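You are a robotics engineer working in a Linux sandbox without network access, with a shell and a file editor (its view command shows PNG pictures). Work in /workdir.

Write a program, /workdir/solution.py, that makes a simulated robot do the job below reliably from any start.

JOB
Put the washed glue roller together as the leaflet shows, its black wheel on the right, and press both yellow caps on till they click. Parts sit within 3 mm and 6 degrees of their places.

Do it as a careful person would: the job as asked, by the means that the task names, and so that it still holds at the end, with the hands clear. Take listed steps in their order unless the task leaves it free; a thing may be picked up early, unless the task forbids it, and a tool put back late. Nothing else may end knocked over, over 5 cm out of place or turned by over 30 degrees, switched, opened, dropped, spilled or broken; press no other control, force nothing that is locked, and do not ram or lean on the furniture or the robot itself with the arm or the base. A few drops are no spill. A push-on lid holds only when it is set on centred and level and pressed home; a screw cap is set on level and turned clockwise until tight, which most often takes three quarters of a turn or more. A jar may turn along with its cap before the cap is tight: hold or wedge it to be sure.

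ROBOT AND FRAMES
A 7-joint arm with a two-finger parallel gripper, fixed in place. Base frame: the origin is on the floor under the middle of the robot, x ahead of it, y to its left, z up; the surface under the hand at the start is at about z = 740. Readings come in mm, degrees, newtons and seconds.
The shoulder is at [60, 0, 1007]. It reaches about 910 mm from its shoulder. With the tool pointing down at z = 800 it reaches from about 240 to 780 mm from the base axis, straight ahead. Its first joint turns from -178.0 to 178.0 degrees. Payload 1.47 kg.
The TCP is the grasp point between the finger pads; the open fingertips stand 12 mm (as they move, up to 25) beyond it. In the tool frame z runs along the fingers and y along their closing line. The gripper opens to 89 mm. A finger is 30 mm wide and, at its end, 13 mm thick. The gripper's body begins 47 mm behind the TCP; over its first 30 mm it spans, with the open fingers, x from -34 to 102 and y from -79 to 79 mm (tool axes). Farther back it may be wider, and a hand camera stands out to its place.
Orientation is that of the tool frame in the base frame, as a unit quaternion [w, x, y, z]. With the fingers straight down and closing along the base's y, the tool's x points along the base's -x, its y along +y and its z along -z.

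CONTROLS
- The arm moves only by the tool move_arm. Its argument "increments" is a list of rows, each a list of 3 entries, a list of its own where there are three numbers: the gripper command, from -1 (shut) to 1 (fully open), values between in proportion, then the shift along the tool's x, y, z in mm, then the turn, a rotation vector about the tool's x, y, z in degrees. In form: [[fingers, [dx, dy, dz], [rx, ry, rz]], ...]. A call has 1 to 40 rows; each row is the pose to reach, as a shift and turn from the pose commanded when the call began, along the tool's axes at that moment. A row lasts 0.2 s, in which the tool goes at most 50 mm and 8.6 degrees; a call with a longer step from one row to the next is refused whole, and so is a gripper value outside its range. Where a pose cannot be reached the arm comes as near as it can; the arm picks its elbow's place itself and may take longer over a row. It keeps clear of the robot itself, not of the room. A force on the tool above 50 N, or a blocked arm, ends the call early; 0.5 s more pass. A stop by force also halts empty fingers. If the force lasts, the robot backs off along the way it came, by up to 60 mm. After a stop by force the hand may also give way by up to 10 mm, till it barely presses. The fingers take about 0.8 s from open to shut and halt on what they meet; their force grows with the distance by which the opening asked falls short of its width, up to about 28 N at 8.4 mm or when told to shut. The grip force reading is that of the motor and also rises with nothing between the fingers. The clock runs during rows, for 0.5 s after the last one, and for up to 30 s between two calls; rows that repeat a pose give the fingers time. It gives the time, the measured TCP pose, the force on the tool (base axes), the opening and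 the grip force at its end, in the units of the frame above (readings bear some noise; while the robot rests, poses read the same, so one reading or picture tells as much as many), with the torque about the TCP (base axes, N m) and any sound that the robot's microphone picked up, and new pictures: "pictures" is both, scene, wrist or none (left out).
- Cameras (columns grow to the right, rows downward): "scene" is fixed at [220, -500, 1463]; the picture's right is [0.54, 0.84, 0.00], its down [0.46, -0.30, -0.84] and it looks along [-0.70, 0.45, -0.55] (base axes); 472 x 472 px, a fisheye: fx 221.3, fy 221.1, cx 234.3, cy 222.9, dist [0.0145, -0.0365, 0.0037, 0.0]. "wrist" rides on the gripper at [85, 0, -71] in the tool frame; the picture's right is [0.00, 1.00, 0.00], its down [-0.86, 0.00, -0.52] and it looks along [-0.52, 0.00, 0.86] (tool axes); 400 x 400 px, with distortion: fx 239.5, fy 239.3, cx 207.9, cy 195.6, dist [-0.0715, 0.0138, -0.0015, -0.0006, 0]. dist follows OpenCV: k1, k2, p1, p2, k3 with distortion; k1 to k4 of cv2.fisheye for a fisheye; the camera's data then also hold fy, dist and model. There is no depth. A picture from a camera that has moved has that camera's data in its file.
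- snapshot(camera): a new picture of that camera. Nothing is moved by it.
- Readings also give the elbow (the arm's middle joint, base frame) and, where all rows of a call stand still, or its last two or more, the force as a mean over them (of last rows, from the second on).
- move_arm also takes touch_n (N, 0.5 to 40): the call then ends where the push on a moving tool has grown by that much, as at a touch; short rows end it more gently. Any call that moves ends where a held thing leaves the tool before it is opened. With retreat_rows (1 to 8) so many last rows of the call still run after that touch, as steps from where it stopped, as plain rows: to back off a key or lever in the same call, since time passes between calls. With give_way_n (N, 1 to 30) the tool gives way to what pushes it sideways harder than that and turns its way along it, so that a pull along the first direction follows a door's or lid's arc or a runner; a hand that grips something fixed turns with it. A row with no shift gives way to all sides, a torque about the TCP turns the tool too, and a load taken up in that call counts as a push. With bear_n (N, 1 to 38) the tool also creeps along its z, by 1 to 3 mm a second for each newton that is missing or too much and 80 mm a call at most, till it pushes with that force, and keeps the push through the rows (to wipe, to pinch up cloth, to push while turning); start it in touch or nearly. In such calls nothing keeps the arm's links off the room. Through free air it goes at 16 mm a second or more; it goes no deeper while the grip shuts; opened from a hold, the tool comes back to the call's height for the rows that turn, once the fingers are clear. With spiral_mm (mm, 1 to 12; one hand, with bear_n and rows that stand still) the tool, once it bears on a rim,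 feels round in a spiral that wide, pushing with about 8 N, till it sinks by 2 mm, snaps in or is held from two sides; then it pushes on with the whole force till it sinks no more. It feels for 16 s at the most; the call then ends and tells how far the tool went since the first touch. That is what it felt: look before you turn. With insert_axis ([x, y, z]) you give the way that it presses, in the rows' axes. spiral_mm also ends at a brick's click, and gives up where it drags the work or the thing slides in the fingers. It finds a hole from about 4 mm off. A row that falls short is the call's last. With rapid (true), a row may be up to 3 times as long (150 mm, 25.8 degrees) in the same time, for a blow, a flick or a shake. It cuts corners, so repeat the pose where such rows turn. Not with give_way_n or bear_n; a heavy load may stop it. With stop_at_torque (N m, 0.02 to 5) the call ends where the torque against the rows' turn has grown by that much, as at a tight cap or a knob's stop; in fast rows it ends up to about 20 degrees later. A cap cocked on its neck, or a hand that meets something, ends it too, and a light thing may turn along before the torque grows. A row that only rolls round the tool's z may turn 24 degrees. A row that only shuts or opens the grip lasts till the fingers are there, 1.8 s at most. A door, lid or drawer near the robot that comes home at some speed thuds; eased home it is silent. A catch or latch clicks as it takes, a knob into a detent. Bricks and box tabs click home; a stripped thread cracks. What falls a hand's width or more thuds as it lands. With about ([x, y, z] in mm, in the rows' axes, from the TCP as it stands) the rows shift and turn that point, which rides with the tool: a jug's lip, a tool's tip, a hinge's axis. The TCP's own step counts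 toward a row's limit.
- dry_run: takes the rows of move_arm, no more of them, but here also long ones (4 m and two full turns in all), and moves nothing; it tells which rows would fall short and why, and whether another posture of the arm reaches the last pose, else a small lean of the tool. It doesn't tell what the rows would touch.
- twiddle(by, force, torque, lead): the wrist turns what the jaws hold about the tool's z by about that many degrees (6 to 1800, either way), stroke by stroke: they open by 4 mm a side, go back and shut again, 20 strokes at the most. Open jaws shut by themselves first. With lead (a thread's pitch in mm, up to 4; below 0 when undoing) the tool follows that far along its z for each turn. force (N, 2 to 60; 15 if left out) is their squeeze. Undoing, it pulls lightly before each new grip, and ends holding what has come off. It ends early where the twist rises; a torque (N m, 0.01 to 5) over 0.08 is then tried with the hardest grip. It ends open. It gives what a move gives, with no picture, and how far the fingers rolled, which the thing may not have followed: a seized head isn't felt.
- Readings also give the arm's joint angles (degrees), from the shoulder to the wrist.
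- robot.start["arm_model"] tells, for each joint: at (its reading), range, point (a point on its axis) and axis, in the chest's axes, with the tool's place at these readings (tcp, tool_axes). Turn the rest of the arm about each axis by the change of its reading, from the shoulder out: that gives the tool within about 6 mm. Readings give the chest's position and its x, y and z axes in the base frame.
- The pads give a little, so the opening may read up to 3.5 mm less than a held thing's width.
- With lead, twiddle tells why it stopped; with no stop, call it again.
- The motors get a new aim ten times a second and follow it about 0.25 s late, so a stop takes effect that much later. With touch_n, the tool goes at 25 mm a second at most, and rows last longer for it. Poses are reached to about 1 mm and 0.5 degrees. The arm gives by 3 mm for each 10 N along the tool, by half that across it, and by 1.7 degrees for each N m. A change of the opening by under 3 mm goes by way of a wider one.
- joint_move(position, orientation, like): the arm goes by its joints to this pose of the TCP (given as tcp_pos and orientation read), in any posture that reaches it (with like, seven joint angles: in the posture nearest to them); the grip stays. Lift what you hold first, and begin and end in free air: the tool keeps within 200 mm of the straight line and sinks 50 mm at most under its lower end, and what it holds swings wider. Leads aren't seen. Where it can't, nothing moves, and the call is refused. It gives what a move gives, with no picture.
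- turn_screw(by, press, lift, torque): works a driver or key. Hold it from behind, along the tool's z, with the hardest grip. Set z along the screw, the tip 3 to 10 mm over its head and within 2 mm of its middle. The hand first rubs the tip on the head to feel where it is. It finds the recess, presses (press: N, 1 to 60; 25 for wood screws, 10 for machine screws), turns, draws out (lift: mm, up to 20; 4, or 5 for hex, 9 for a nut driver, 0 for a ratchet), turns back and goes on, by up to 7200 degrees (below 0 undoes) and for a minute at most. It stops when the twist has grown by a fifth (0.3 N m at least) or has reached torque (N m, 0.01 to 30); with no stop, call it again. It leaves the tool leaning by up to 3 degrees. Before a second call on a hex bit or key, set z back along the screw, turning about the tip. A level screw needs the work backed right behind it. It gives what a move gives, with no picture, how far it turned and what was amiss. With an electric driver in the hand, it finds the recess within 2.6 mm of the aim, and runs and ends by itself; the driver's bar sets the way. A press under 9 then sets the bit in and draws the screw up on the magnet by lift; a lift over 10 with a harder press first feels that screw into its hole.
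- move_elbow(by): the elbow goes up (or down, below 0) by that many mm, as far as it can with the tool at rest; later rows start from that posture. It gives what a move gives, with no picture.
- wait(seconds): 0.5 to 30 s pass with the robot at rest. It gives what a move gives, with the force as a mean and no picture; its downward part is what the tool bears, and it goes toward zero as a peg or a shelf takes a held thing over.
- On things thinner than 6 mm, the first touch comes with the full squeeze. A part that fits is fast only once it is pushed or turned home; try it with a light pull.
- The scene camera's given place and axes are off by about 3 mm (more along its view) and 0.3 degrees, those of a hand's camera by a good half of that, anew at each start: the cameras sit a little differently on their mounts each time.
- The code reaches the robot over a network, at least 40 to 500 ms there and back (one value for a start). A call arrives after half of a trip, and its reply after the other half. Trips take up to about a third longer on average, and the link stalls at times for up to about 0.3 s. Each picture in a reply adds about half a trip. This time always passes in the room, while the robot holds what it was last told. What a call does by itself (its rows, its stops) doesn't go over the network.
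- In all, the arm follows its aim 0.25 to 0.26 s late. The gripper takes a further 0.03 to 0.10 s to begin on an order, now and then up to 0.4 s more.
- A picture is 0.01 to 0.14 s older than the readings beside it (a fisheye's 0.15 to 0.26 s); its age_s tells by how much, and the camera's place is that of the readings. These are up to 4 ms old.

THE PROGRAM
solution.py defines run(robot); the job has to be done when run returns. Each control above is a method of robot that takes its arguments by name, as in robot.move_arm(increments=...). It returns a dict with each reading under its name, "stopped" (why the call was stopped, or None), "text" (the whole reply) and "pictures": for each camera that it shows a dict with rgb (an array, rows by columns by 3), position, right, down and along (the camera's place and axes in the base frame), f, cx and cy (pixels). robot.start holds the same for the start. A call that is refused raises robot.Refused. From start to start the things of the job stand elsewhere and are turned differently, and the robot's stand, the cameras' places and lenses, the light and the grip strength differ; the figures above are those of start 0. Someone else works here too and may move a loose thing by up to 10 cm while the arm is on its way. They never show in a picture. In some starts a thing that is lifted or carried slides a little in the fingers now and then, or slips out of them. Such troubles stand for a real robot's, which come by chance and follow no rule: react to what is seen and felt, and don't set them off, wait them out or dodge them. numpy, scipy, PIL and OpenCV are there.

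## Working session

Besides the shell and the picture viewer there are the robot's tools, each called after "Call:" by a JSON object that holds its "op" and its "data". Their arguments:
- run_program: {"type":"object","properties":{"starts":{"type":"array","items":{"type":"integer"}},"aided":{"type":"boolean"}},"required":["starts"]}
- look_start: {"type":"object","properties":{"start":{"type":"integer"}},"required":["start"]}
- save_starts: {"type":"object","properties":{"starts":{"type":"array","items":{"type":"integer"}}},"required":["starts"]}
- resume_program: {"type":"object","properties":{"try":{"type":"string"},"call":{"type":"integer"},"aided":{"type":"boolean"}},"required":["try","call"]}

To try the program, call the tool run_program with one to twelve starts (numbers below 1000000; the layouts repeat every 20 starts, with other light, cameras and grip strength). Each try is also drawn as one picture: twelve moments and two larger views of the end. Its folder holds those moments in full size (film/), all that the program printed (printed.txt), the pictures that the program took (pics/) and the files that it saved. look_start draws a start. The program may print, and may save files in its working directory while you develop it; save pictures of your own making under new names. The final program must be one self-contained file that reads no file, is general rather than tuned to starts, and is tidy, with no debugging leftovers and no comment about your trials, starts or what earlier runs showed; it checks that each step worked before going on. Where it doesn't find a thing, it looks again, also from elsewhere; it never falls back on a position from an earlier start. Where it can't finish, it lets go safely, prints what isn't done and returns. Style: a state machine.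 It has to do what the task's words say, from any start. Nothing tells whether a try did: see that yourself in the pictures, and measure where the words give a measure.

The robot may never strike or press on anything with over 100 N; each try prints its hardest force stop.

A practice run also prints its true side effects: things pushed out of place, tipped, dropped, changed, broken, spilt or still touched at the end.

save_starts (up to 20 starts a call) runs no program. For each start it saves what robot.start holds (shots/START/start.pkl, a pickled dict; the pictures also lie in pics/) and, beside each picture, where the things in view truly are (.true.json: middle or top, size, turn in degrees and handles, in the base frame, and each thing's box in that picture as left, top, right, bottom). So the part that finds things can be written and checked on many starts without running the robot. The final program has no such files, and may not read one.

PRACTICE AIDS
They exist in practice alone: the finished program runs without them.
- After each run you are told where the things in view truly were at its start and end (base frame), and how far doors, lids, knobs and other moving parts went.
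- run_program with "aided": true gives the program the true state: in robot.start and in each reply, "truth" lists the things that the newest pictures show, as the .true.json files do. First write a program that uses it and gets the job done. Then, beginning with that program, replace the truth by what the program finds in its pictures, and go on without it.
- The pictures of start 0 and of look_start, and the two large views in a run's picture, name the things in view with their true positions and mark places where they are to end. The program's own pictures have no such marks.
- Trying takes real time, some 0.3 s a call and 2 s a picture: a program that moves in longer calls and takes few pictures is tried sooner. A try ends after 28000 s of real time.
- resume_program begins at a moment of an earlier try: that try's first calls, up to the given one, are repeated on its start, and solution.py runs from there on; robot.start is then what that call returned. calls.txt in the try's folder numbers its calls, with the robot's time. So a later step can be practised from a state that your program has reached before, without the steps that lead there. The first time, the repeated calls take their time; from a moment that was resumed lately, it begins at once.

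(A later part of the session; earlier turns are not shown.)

View /workdir/out/a.png

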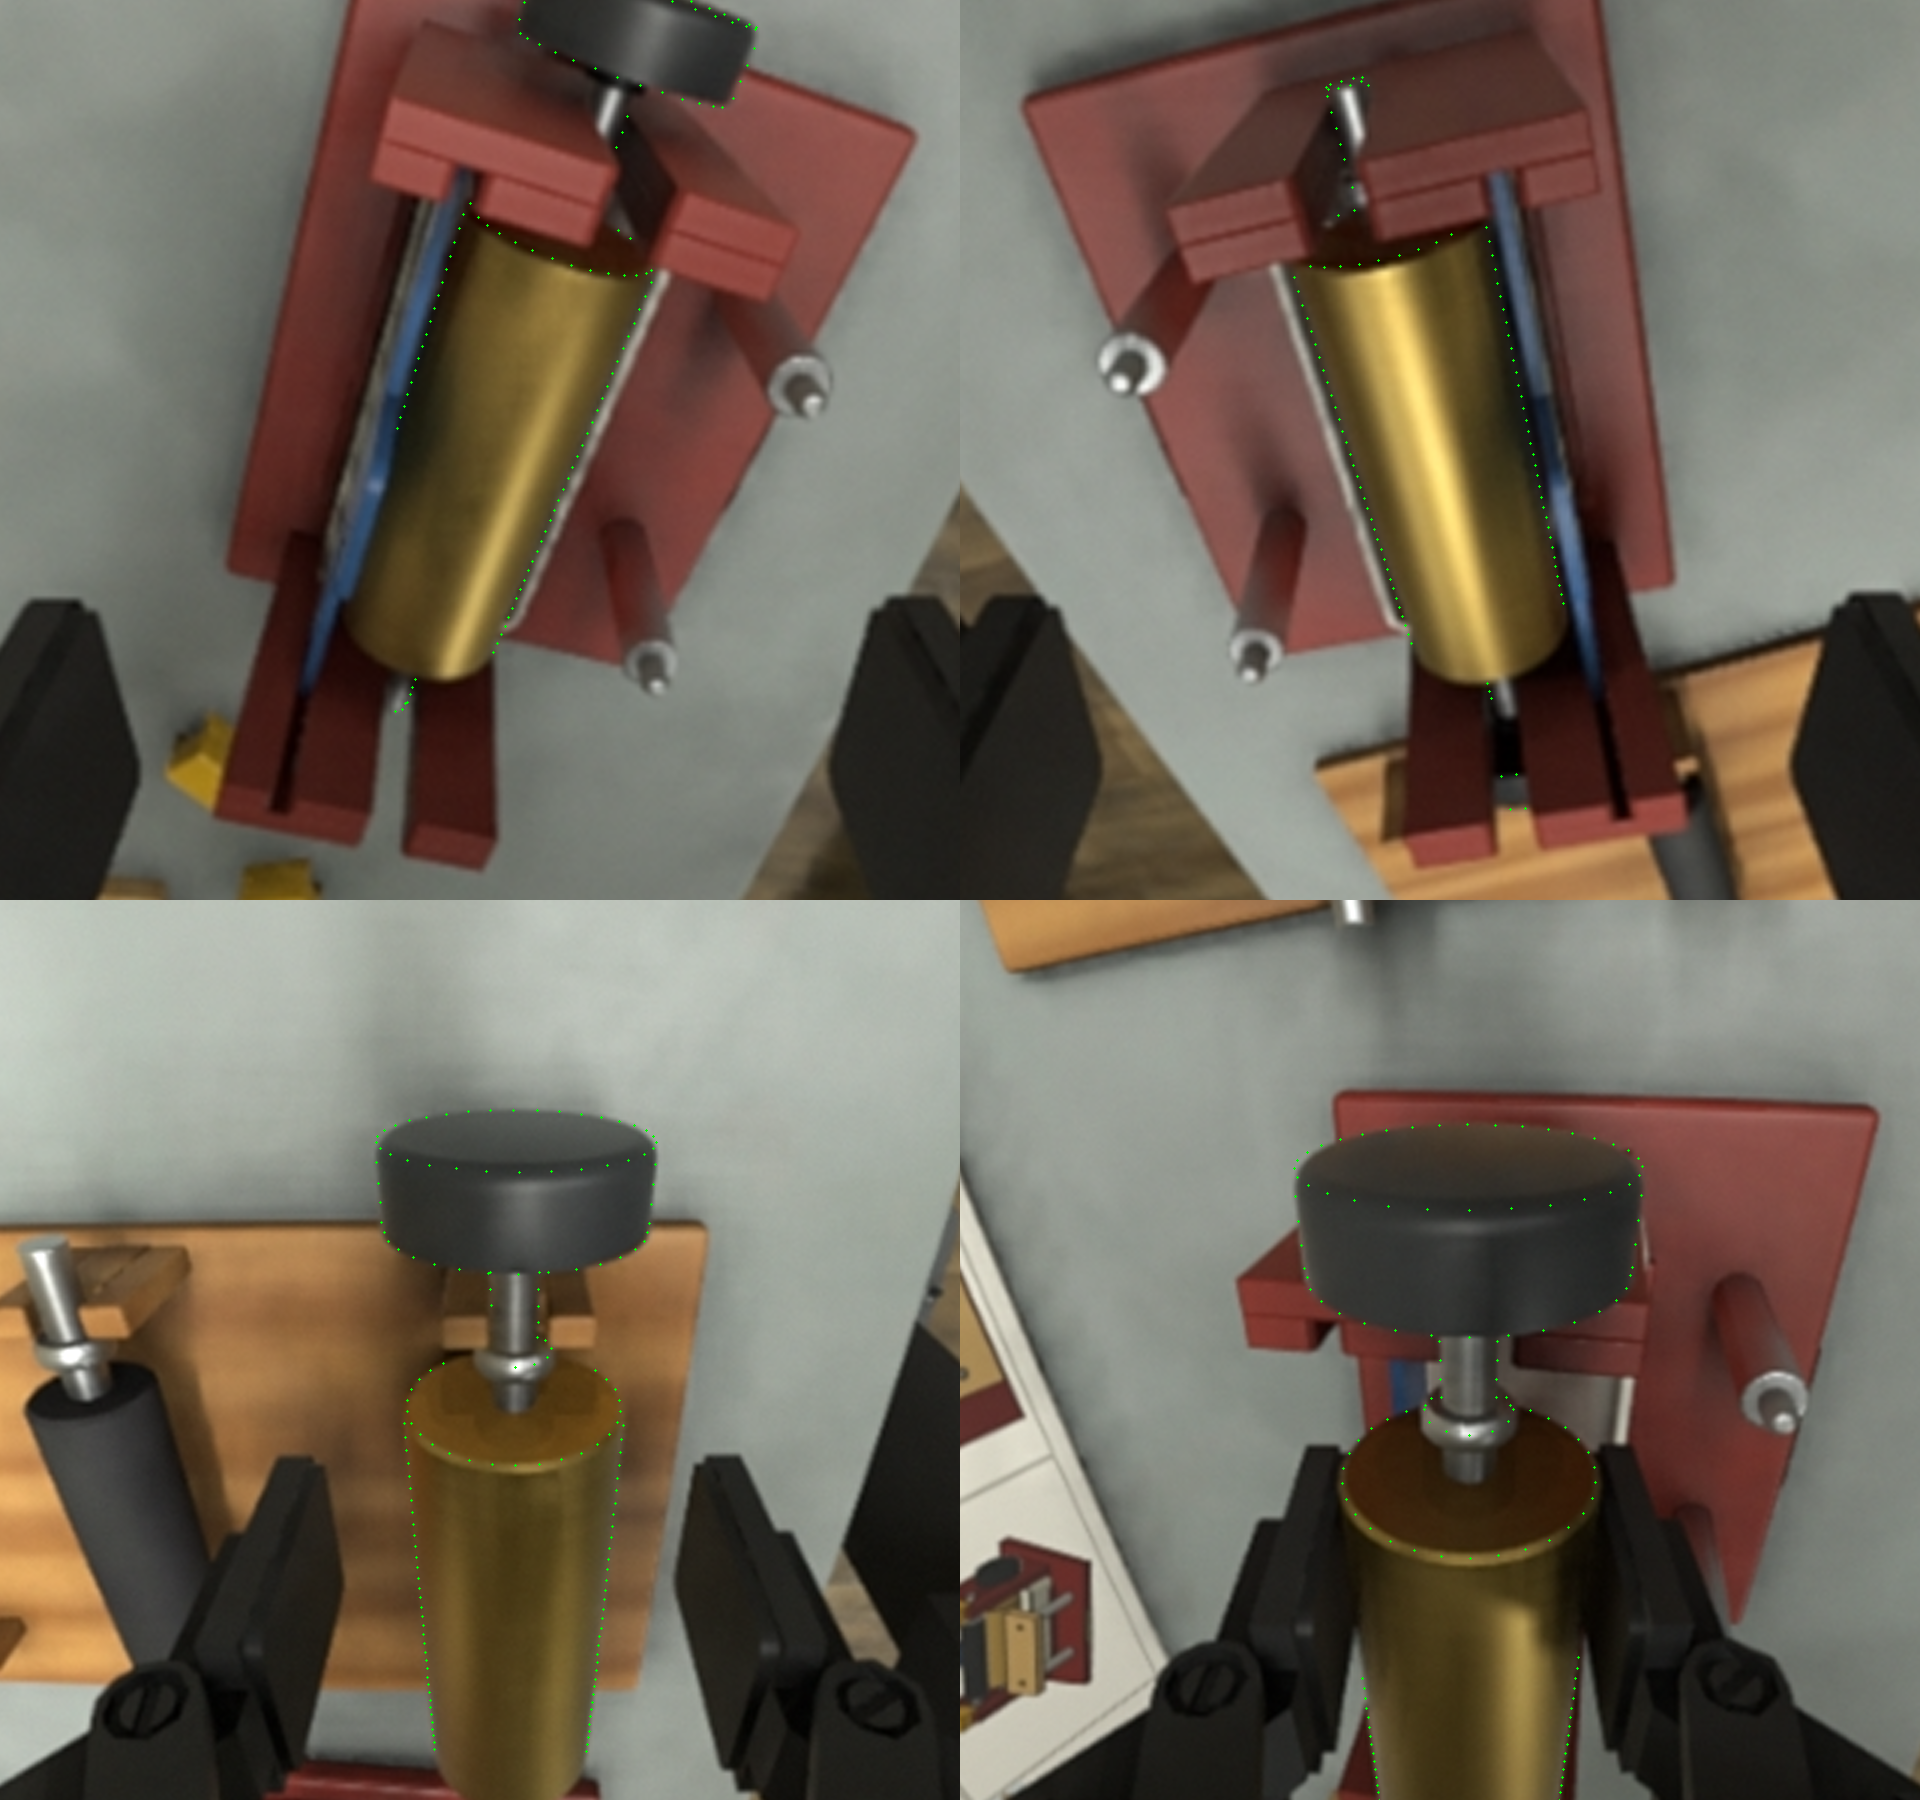

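```bash
cd /workdir && wc -l src/*.py tools/* && cat src/10_geometry.py src/20_shapes.py
```

```text
    95 src/10_geometry.py
   353 src/20_shapes.py
   199 src/30_vision.py
   151 src/40_search.py
   203 src/45_plan.py
   103 src/50_arm.py
   416 src/60_job.py
    76 tools/base.py
    21 tools/col0.py
    68 tools/dev.py
    81 tools/edge0.py
    21 tools/ex1.py
    23 tools/ex2.py
    20 tools/ex3.py
    25 tools/ex4.py
    18 tools/ex5.py
    38 tools/ex6.py
    12 tools/ex7.py
    19 tools/ex8.py
    31 tools/exlib.py
    27 tools/fitframe.py
    22 tools/fitframe2.py
    69 tools/fitparts.py
     4 tools/lg.sh
    17 tools/micro.py
     2 tools/mk.sh
     7 tools/mont.py
     1 tools/none.py
    35 tools/off.py
    13 tools/ortho0.py
    12 tools/show.py
    12 tools/sv.py
    11 tools/t1.py
    10 tools/t10.py
    12 tools/t2.py
    15 tools/t3.py
     8 tools/t4.py
    11 tools/t5.py
    19 tools/t6.py
     4 tools/t7.py
    10 tools/t8.py
    13 tools/t9.py
    19 tools/tab.py
    23 tools/vis0.py
  2349 total
"""Assemble the glue roller: trough, wiper, brass roller, rubber roller, two caps, shelf.

Every part is found by fitting its known outline to wrist-camera pictures, gripped where the
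hand is clear of all that is known, aimed by sight against the frame and seated by feel.
Lengths are in mm, angles in degrees, forces in N; poses are 4 x 4 matrices in the base frame.
"""
import collections
import functools
import itertools

import cv2
import numpy as np
from scipy.linalg import block_diag
from scipy.spatial.transform import Rotation

TABLE = 740.0
SHOULDER = np.array([60.0, 0.0, 1007.0])
X, Y, Z = np.eye(3)


# ---------------------------------------------------------------- poses

def pose(position=(0, 0, 0), axes=None):
    result = np.eye(4)
    result[:3, 3] = position
    if axes is not None:
        result[:3, :3] = axes
    return result


def shift(x=0.0, y=0.0, z=0.0):
    return pose((x, y, z))


def turn(x=0.0, y=0.0, z=0.0):
    return pose(axes=Rotation.from_rotvec([x, y, z], degrees=True).as_matrix())


def twist(six):
    """The pose of a shift (first three) and a rotation vector (last three)."""
    return shift(*six[:3]) @ turn(*six[3:])


def untwist(p):
    return np.r_[p[:3, 3], Rotation.from_matrix(p[:3, :3]).as_rotvec(degrees=True)]


def inverse(p):
    return pose(-p[:3, :3].T @ p[:3, 3], p[:3, :3].T)


def apply(p, points):
    return np.asarray(points, float) @ p[:3, :3].T + p[:3, 3]


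def blend(a, b, share):
    return a @ twist(share * untwist(inverse(a) @ b))


def norm(v):
    return np.linalg.norm(v, axis=-1)


def unit(v):
    return v / np.maximum(norm(v), 1e-9)[..., None]


def wrap(angle):
    return (angle + 180.0) % 360.0 - 180.0


def heading(v):
    return float(np.degrees(np.arctan2(v[1], v[0])))


def direction(angle):
    return np.array([np.cos(np.radians(angle)), np.sin(np.radians(angle)), 0.0])


def azimuth(position):
    return heading(np.asarray(position) - SHOULDER)


def hand(position, yaw, lean=(0, 0, 0)):
    """The tool pointing down with its x at the heading yaw, then leant by a rotation vector."""
    return shift(*position) @ turn(*lean) @ turn(z=yaw) @ turn(x=180)


def yaw_and_lean(tool):
    along = tool[:3, 2]
    axis = np.cross(-Z, along)
    lean = unit(axis) * np.degrees(np.arctan2(norm(axis), -along[2]))
    return heading((turn(*-lean) @ tool)[:3, 0]), lean


# ---------------------------------------------------------------- shapes

# A way to grip a shape: the fingers close along one of its axes, on faces that are so wide apart,
# at one of the anchors. Their tips sink below the anchor; the faces rise above it.
Grip = collections.namedtuple("Grip", "axis width anchors sinks rise cost")


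class Shape:
    """A solid of boxes and of rods along its axes, with the edges that a camera can see."""

    def __init__(self, colour=None, rests=(), twins=()):
        self.colour = colour
        self.rests = rests                      # how it may lie on the table, the usual way first
        self.twins = [np.eye(4), *twins]        # turns that leave it looking the same
        self.grips = []
        self.rolls = False
        self.low, self.high = np.zeros((0, 3)), np.zeros((0, 3))
        self.rods, self.round_sides = [], []
        self.points, self.tangents = np.zeros((0, 3)), np.zeros((0, 3))
        self.patches = np.zeros((0, 3))         # points of its surface that have its colour
        self.black_patches = np.zeros((0, 3))

    def shell(self):
        return self.skin(7.0)

    def bounds(self):
        return self.skin(6.0).min(0), self.skin(6.0).max(0)

    def radius(self):
        return float(norm(self.skin(30.0)).max())

    def box(self, a, b):
        self.low = np.vstack([self.low, np.minimum(a, b)])
        self.high = np.vstack([self.high, np.maximum(a, b)])

    def rod(self, centre, axis, a, b, radius, outlined=True):
        self.rods.append((np.array(centre, float), axis, min(a, b), max(a, b), radius))
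        if outlined:
            self.round_sides.append(self.rods[-1])

    def edge(self, a, b, spacing=3.0, trim=1.2):
        a, b = np.array(a, float), np.array(b, float)
        length = norm(b - a)
        trim = min(trim, 0.4 * length)
        count = max(1, round((length - 2 * trim) / spacing))
        steps = trim + (length - 2 * trim) * (np.arange(count) + 0.5) / count
        self.points = np.vstack([self.points, a + steps[:, None] * unit(b - a)])
        self.tangents = np.vstack([self.tangents, np.tile(unit(b - a), (count, 1))])

    def loop(self, corners, z, **style):
        for a, b in zip(corners, corners[1:] + corners[:1]):
            self.edge((*a, z), (*b, z), **style)

    def rectangle(self, a, b, z, **style):
        self.loop([(-a, -b), (a, -b), (a, b), (-a, b)], z, **style)

    def ring(self, centre, axis, radius, count, arc=(0, 360)):
        angles = np.radians(np.linspace(*arc, count, endpoint=False))[:, None]
        u, v = np.eye(3)[(axis + 1) % 3], np.eye(3)[(axis + 2) % 3]
        self.points = np.vstack([self.points, centre + radius * (np.cos(angles) * u + np.sin(angles) * v)])
        self.tangents = np.vstack([self.tangents, np.cos(angles) * v - np.sin(angles) * u])

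    def paint(self, xs, ys, zs):
        self.patches = np.vstack([self.patches, list(itertools.product(xs, ys, zs))])

    def outline(self, eye):
        """Points and tangents of all edges, with the rods' sides as seen from the eye."""
        points, tangents = [self.points], [self.tangents]
        for centre, axis, a, b, radius in self.round_sides:
            along = np.eye(3)[axis]
            toward = (eye - centre) * (1 - along)
            share = min(radius / norm(toward), 0.99)
            steps = np.arange(a + 1.5, b - 1, 3.0)[:, None] * along
            for side in (1, -1):
                out = share * unit(toward) + side * np.sqrt(1 - share ** 2) * np.cross(along, unit(toward))
                points.append(centre + radius * out + steps)
                tangents.append(np.tile(along, (len(steps), 1)))
        return np.vstack(points), np.vstack(tangents)

    def hides(self, eye, points, grow=-0.3):
        """Which points lie behind the solid, grown by so much, as seen from the eye."""
        rays = points - eye
        rays = np.where(np.abs(rays) < 1e-9, 1e-9, rays)
        a = (self.low - grow - eye)[:, None] / rays
        b = (self.high + grow - eye)[:, None] / rays
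        enter, leave = np.minimum(a, b).max(2), np.maximum(a, b).min(2)
        hidden = ((enter < leave) & (enter < 1) & (leave > 0)).any(0)
        for centre, axis, low, high, radius in self.rods:
            across = [i for i in range(3) if i != axis]
            start, flat = (eye - centre)[across], rays[:, across]
            square, half = (flat ** 2).sum(1), flat @ start
            reach = half ** 2 - square * (start @ start - (radius + grow) ** 2)
            root = np.sqrt(np.maximum(reach, 0))
            a, b = (low - grow - eye[axis]) / rays[:, axis], (high + grow - eye[axis]) / rays[:, axis]
            enter = np.maximum((-half - root) / square, np.minimum(a, b))
            leave = np.minimum((-half + root) / square, np.maximum(a, b))
            hidden |= (reach > 0) & (enter < leave) & (enter < 1) & (leave > 0)
        return hidden

    def clearance(self, points, limit):
        """How near the nearest of the points comes to the solid (below 0 inside), up to a limit."""
        def outside(excess):
            return (norm(np.maximum(excess, 0)) + np.minimum(excess.max(-1), 0)).min()

        points = points[((points > self.bounds[0] - limit) & (points < self.bounds[1] + limit)).all(1)]
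        if not len(points):
            return limit
        near = ((points.max(0) > self.low - limit) & (points.min(0) < self.high + limit)).all(1)
        gaps = [outside(np.maximum(low - points, points - high)) for low, high in zip(self.low[near], self.high[near])]
        for centre, axis, low, high, radius in self.rods:
            radial = norm((points - centre) * (1 - np.eye(3)[axis])) - radius
            gaps.append(outside(np.c_[radial, np.maximum(low - points[:, axis], points[:, axis] - high)]))
        return min(gaps + [limit])

    def skin(self, spacing):
        """Points all over the surface."""
        def steps(a, b):
            return np.linspace(a, b, int(np.ceil((b - a) / spacing)) + 1)

        points = []
        for low, high in zip(self.low, self.high):
            grid = np.stack(np.meshgrid(*map(steps, low, high)), -1).reshape(-1, 3)
            points.append(grid[((grid == low) | (grid == high)).any(1)])
        for centre, axis, low, high, radius in self.rods:
            angles = steps(0, 2 * np.pi * radius)[1:, None] / radius
            e = np.roll(np.eye(3), -axis, axis=0)
            circle = centre + radius * (np.cos(angles) * e[1] + np.sin(angles) * e[2])
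            points += [circle + h * e[0] for h in steps(low, high)]
        return np.vstack(points)


def frame_shape():
    """Origin on the table between the axle slots; x to the right, the posts toward -y."""
    s = Shape("red", [shift()])
    s.box((-89.7, -81.8, 0), (89.7, 54.4, 10.3))
    s.box((-86, -78, 0), (86, 50.5, 12))
    for z in (10.3, 4.0):
        s.loop([(-89.7, -81.8), (89.7, -81.8), (89.7, 54.4), (-89.7, 54.4)], z, trim=4, spacing=4)
    s.paint((-84, -55, -20, 20, 55, 84), (-75, -42, -15, 15, 46), (12,))
    for side in (1, -1):
        inner, middle, outer = 66.1 * side, 72.0 * side, 78.0 * side
        s.box((inner, -23.9, 0), (outer, -4.6, 105.9))
        s.box((inner, -23.9, 0), (outer, 22.6, 52))
        s.box((inner, -23.9, 0), (outer, 37.9, 48))
        s.box((inner, 4.6, 0), (outer, 22.6, 105.9))
        s.box((inner, 26.4, 0), (outer, 37.9, 105.9))
        s.box((middle, 4.6, 0), (outer, 37.9, 105.9))
        s.box((-50, 29.3 * side, 0), (50, 32.7 * side, 15))
        s.loop([(inner, -23.9), (outer, -23.9), (outer, -4.6), (inner, -4.6)], 105.9, spacing=2)
        s.loop([(inner, 4.6), (outer, 4.6), (outer, 37.9), (inner, 37.9), (inner, 26.4),
                (middle, 26.4), (middle, 22.6), (inner, 22.6)], 105.9, spacing=2)
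        for x in (inner, outer):
            for y, z in ((-23.9, 12), (37.9, 12), (-4.6, 52), (4.6, 52)):
                s.edge((x, y, z), (x, y, 105.9), spacing=4)
        for y in (22.6, 26.4):
            s.edge((inner, y, 48), (inner, y, 105.9), spacing=4)
        s.edge((inner, -23.9, 12), (inner, 37.9, 12), spacing=4)
        s.paint((inner, outer), (-14, 13, 32), (40, 70, 98))
        s.rod((40 * side, -56, 0), 2, 12, 65.6, 6.8)
        s.rod((40 * side, -56, 0), 2, 65.6, 75.0, 3.5, outlined=False)
        s.ring((40 * side, -56, 65.6), 2, 6.8, 16)
    return s


def trough_shape():
    s = Shape("grey", [shift(z=14), shift(z=13.5) @ turn(x=180), shift(z=27.7) @ turn(x=90)], [turn(z=180)])
    s.box((-63.6, -27.7, -14), (63.6, 27.7, -11))
    for side in (1, -1):
        s.box((-63.6, 25.3 * side, -14), (63.6, 27.7 * side, 13.5))
        s.box((61.2 * side, -27.7, -14), (63.6 * side, 27.7, 13.5))
    s.grips = [Grip(1, 56, [(0, 0, 0), (-18, 0, 0), (18, 0, 0)], (4, 0), 13, 0),
               Grip(2, 28, [(0, 14, 0), (0, -14, 0)], (4,), 13, 2)]
    for x, y, radius in ((63.6, 27.7, 6.9), (61.2, 25.3, 4.5)):
        for side in (1, -1):
            s.edge((-56.7, y * side, 13.5), (56.7, y * side, 13.5), spacing=4)
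            s.edge((x * side, -20.8, 13.5), (x * side, 20.8, 13.5), spacing=2)
        for angle, corner in zip(range(0, 360, 90), ((1, 1), (-1, 1), (-1, -1), (1, -1))):
            s.ring((56.7 * corner[0], 20.8 * corner[1], 13.5), 2, radius, 5, (angle + 9, angle + 99))
    s.rectangle(63.6, 27.7, -12, trim=7, spacing=4)
    s.paint((-50, -25, 0, 25, 50), (-26.5, 26.5), (13.5,))
    s.paint((-50, -25, 0, 25, 50), (-14, 0, 14), (-14, -11))
    s.paint((-50, -25, 0, 25, 50), (-27.7, 27.7), (0,))
    return s


def wiper_shape():
    leaning = [shift(z=9) @ turn(x=angle) @ shift(z=25) for angle in (0, 25, 48, 68, 90)]
    s = Shape("blue", leaning + [shift(z=26), shift(z=1.5) @ turn(x=90)], [turn(z=180)])
    s.box((-71.2, -1.5, -26), (71.2, 1.5, -3.6))
    s.box((-15.9, -1.5, -26), (15.9, 1.5, 26))
    s.grips = [Grip(1, 3, [(0, 0, 13)], (10, 13, 6), 13, 0),
               Grip(0, 32, [(0, 0, 10)], (7, 4), 3, 3), Grip(0, 32, [(0, 0, 8)], (1.2,), 1.5, 6)]
    for y in (1.5, -1.5):
        s.edge((-71.2, y, -26), (71.2, y, -26))
        s.edge((-13, y, 26), (13, y, 26), spacing=2)
        for side in (1, -1):
            s.edge((71.2 * side, y, -26), (71.2 * side, y, -3.6), spacing=1.5)
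            s.edge((71.2 * side, y, -3.6), (15.9 * side, y, -3.6))
            s.edge((15.9 * side, y, -3.6), (15.9 * side, y, 23), spacing=2)
    for side, z in itertools.product((1, -1), (-26, -3.6)):
        s.edge((71.2 * side, -1.5, z), (71.2 * side, 1.5, z), spacing=0.4, trim=0.9)
    s.paint((-64, -54, -30, -20, -8, 8, 20, 30, 54, 64), (-1.5, 1.5), (-18, -10))
    s.paint((-9, 0, 9), (-1.5, 1.5), (2, 11, 19))
    return s


def roller_shape(colour, radius, in_rack, wheel):
    """Origin in the middle of the barrel, x along the axle toward the wheel, if it has one."""
    s = Shape(colour, [shift(z=z) for z in (in_rack, radius + 0.3, radius + 9)], [] if wheel else [turn(z=180)])
    s.rolls = True
    s.grips = [Grip(1, 2 * radius, [(x, 0, 0) for x in (10 * wheel, 24, -20, 36, -35)], (8, 6), 1, 0)]
    centre = (0, 0, 0)
    s.rod(centre, 0, -53.2, 53.2, radius)
    s.rod(centre, 0, -81.6, 86 if wheel else 81.6, 3.95, outlined=False)
    for side in (1, -1):
        s.rod(centre, 0, 64.5 * side, 81.6 * side, 3.95)
        s.rod(centre, 0, 59.8 * side, 63.8 * side, 6.6, outlined=False)
        s.ring((53.2 * side, 0, 0), 0, radius - 0.7, 32)
        s.ring((63.8 * side, 0, 0), 0, 6.4, 12)
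        if side < 0 or not wheel:
            s.ring((81.5 * side, 0, 0), 0, 3.8, 10)
    if wheel:
        s.rod(centre, 0, 86.1, 99.6, 20.7)
        s.ring((86.1, 0, 0), 0, 20.5, 32)
        s.ring((99.6, 0, 0), 0, 20.5, 32)
        s.black_patches = np.array([(93, *20.7 * direction(angle)[:2]) for angle in range(0, 360, 15)])
    for angle in range(0, 360, 30):
        y, z, _ = radius * direction(angle)
        s.paint((-45, -27, -9, 9, 27, 45), (y,), (z,))
    return s


def cap_shape():
    """The channel runs along y and opens toward -z."""
    s = Shape("yellow", [shift(z=9.8), shift(z=9.4) @ turn(x=180), shift(z=9.6) @ turn(y=90),
                         shift(z=13.7) @ turn(x=90)], [turn(z=180)])
    s.box((-9.6, -13.7, -2), (9.6, 13.7, 9.4))
    s.grips = [Grip(axis, width, [(0, 0, 0)], (4, 7, 1), 10, cost) for axis, width, cost in ((0, 20, 0), (1, 28, 3), (2, 20, 5))]
    s.rectangle(9.6, 13.7, 9.4, spacing=1.5, trim=2)
    for side in (1, -1):
        s.box((6.5 * side, -13.7, -9.8), (9.6 * side, 13.7, 0))
        for x in (6.5, 9.6):
            s.edge((x * side, -13.7, -9.8), (x * side, 13.7, -9.8), spacing=1.5)
        s.edge((-6.5, 13.7 * side, -2), (6.5, 13.7 * side, -2), spacing=1.5)
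        for y in (13.7, -13.7):
            s.edge((9.6 * side, y, -9.8), (9.6 * side, y, 9.4), spacing=1.5)
            s.edge((6.5 * side, y, -9.8), (6.5 * side, y, -2), spacing=1.5)
            s.edge((6.5 * side, y, -9.8), (9.6 * side, y, -9.8), spacing=1.5)
    s.paint((-6, 0, 6), (-10, 0, 10), (9.4,))
    s.paint((-4, 4), (-10, 0, 10), (-2,))
    s.paint((-9.6, 9.6), (-10, 0, 10), (-6, 0, 6))
    s.paint((-6, 0, 6), (-13.7, 13.7), (1, 6))
    return s


def shelf_shape():
    s = Shape("beech", [shift(z=4.8), shift(z=23.9) @ turn(x=90)], [turn(z=180), turn(x=180), turn(y=180)])
    s.box((-56, -23.9, -4.7), (56, 23.9, 4.7))
    s.grips = [Grip(1, 48, [(0, 0, 0), (-12, 0, 0), (12, 0, 0)], (2.8,), 4.7, 0), Grip(2, 10, [(0, 10, 0), (0, -10, 0)], (4,), 13, 2)]
    for z in (4.7, -4.7):
        s.rectangle(56, 23.9, z, spacing=2.5, trim=2)
        for x in (40, -40):
            s.ring((x, 0, z), 2, 4.1, 16)
    s.paint((-51, -28, -10, 10, 28, 51), (-18, 0, 18), (-4.7, 4.7))
    return s


def rack_shape():
    """Origin on the table under the rubber roller's forks; the wiper's pegs lie toward +y."""
    s = Shape("oak", [shift()])
    s.box((-74, -120, 0), (74, 108, 8))
    for z in (8, 1):
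        s.loop([(-74, -120), (74, -120), (74, 108), (-74, 108)], z, spacing=5, trim=3)
    s.paint((-60, -20, 20, 60), (-112, -45, -28, 28, 50, 98), (8,))
    for side, flank in itertools.product((1, -1), (1, -1)):
        for y, axle in ((0, 34), (-80, 38)):
            s.box((65 * side, y, 0), (70.5 * side, y + 12.2 * flank, axle - 4))
            s.box((65 * side, y + 5 * flank, 0), (70.5 * side, y + 12.2 * flank, axle + 7))
            s.loop([(65 * side, y + 5 * flank), (70.5 * side, y + 5 * flank),
                    (70.5 * side, y + 12.2 * flank), (65 * side, y + 12.2 * flank)], axle + 7)
        s.box((42.5 * side, 74 + 2.3 * flank, 0), (47.5 * side, 74 + 10 * flank, 22))
        s.loop([(42.5 * side, 74 + 2.3 * flank), (47.5 * side, 74 + 2.3 * flank),
                (47.5 * side, 74 + 10 * flank), (42.5 * side, 74 + 10 * flank)], 22)
    return s


def leaflet_shape():
    """A tent of card. Origin at the foot of the printed face, z up that face, y into the tent."""
    s = Shape("white", [turn(x=-30)])
    for depth, height in ((3, 299), (40, 295), (80, 252), (120, 204), (168, 155)):
        s.box((-210, 0, 0.5 * (depth - 40) * (depth > 40)), (210, depth, height))
    corners = [(-210, 0, 1), (210, 0, 1), (210, 0, 298), (-210, 0, 298)]
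    for a, b in zip(corners, corners[1:] + corners[:1]):
        s.edge(a, b, spacing=10)
    s.paint((-190, -85, -55, 55, 85, 190), (0,), (25, 70, 110, 170, 220, 285))
    return s


def reach_of_tips(opening):
    """How far the fingertips stand beyond the TCP."""
    return float(np.interp(opening, (0, 25, 44, 58, 71, 89), (25, 25, 23.7, 21, 17.8, 12.2)))


@functools.cache
def gripper_shape(opening, as_seen=False):
    """The hand in the tool frame: all that may collide, or only what hides things from its camera."""
    s = Shape()
    gap, tip = opening / 2, reach_of_tips(opening)
    for side in (1, -1):
        s.box((-15, gap * side, tip - 45), (15, (gap + (9 if as_seen else 13)) * side, tip))
        s.box((-15, gap * side, tip - 45), (15, (gap + 13) * side, tip - 16))
        s.box((-18, gap * side, tip - 54), (18, (gap + 23) * side, tip - 39))
        s.box((-18, gap * side, -77), (18, max(gap + 35, 50) * side, tip - 52))
    if not as_seen:
        s.box((-37, -58, -77), (105, 58, -44))
        s.box((-43, -58, -130), (111, 58, -77))
        s.box((-55, -55, -300), (55, 55, -130))
    return s


FRAME, RACK, LEAFLET = frame_shape(), rack_shape(), leaflet_shape()
TROUGH, WIPER, CAP, SHELF = trough_shape(), wiper_shape(), cap_shape(), shelf_shape()
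BRASS, RUBBER = roller_shape("brass", 19.9, 38, wheel=True), roller_shape("black", 11.9, 34, wheel=False)


class Thing:
    """A shape at a pose. Its slack tells how far a fit may shift and turn it, along its slack axes."""
    ON_TABLE = (30, 30, 0.3, 0.08, 0.08, 20)
    FREE = (30, 30, 30, 20, 20, 20)

    def __init__(self, shape, at, slack=ON_TABLE, slack_axes=np.eye(3)):
        self.shape, self.pose = shape, at
        self.slack, self.slack_axes = slack, slack_axes
        self.support = 0.0      # share of its visible edges that the last fit found
        self.clarity = 0.0      # the same, faint edges counting for less
        self.seen = 0           # how many edge points were in view
        self.credit = 0.0       # how sure it is to be there

    @property
    def position(self):
        return self.pose[:3, 3]

    def hides(self, eye, points, grow):
        rays = unit(points - eye)
        near = norm(np.cross(self.position - eye, rays)) < self.shape.radius + 2
        hidden = np.zeros(len(points), bool)
        if near.any():
            back = inverse(self.pose)
            hidden[near] = self.shape.hides(apply(back, eye), apply(back, points[near]), grow)
        return hidden
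```

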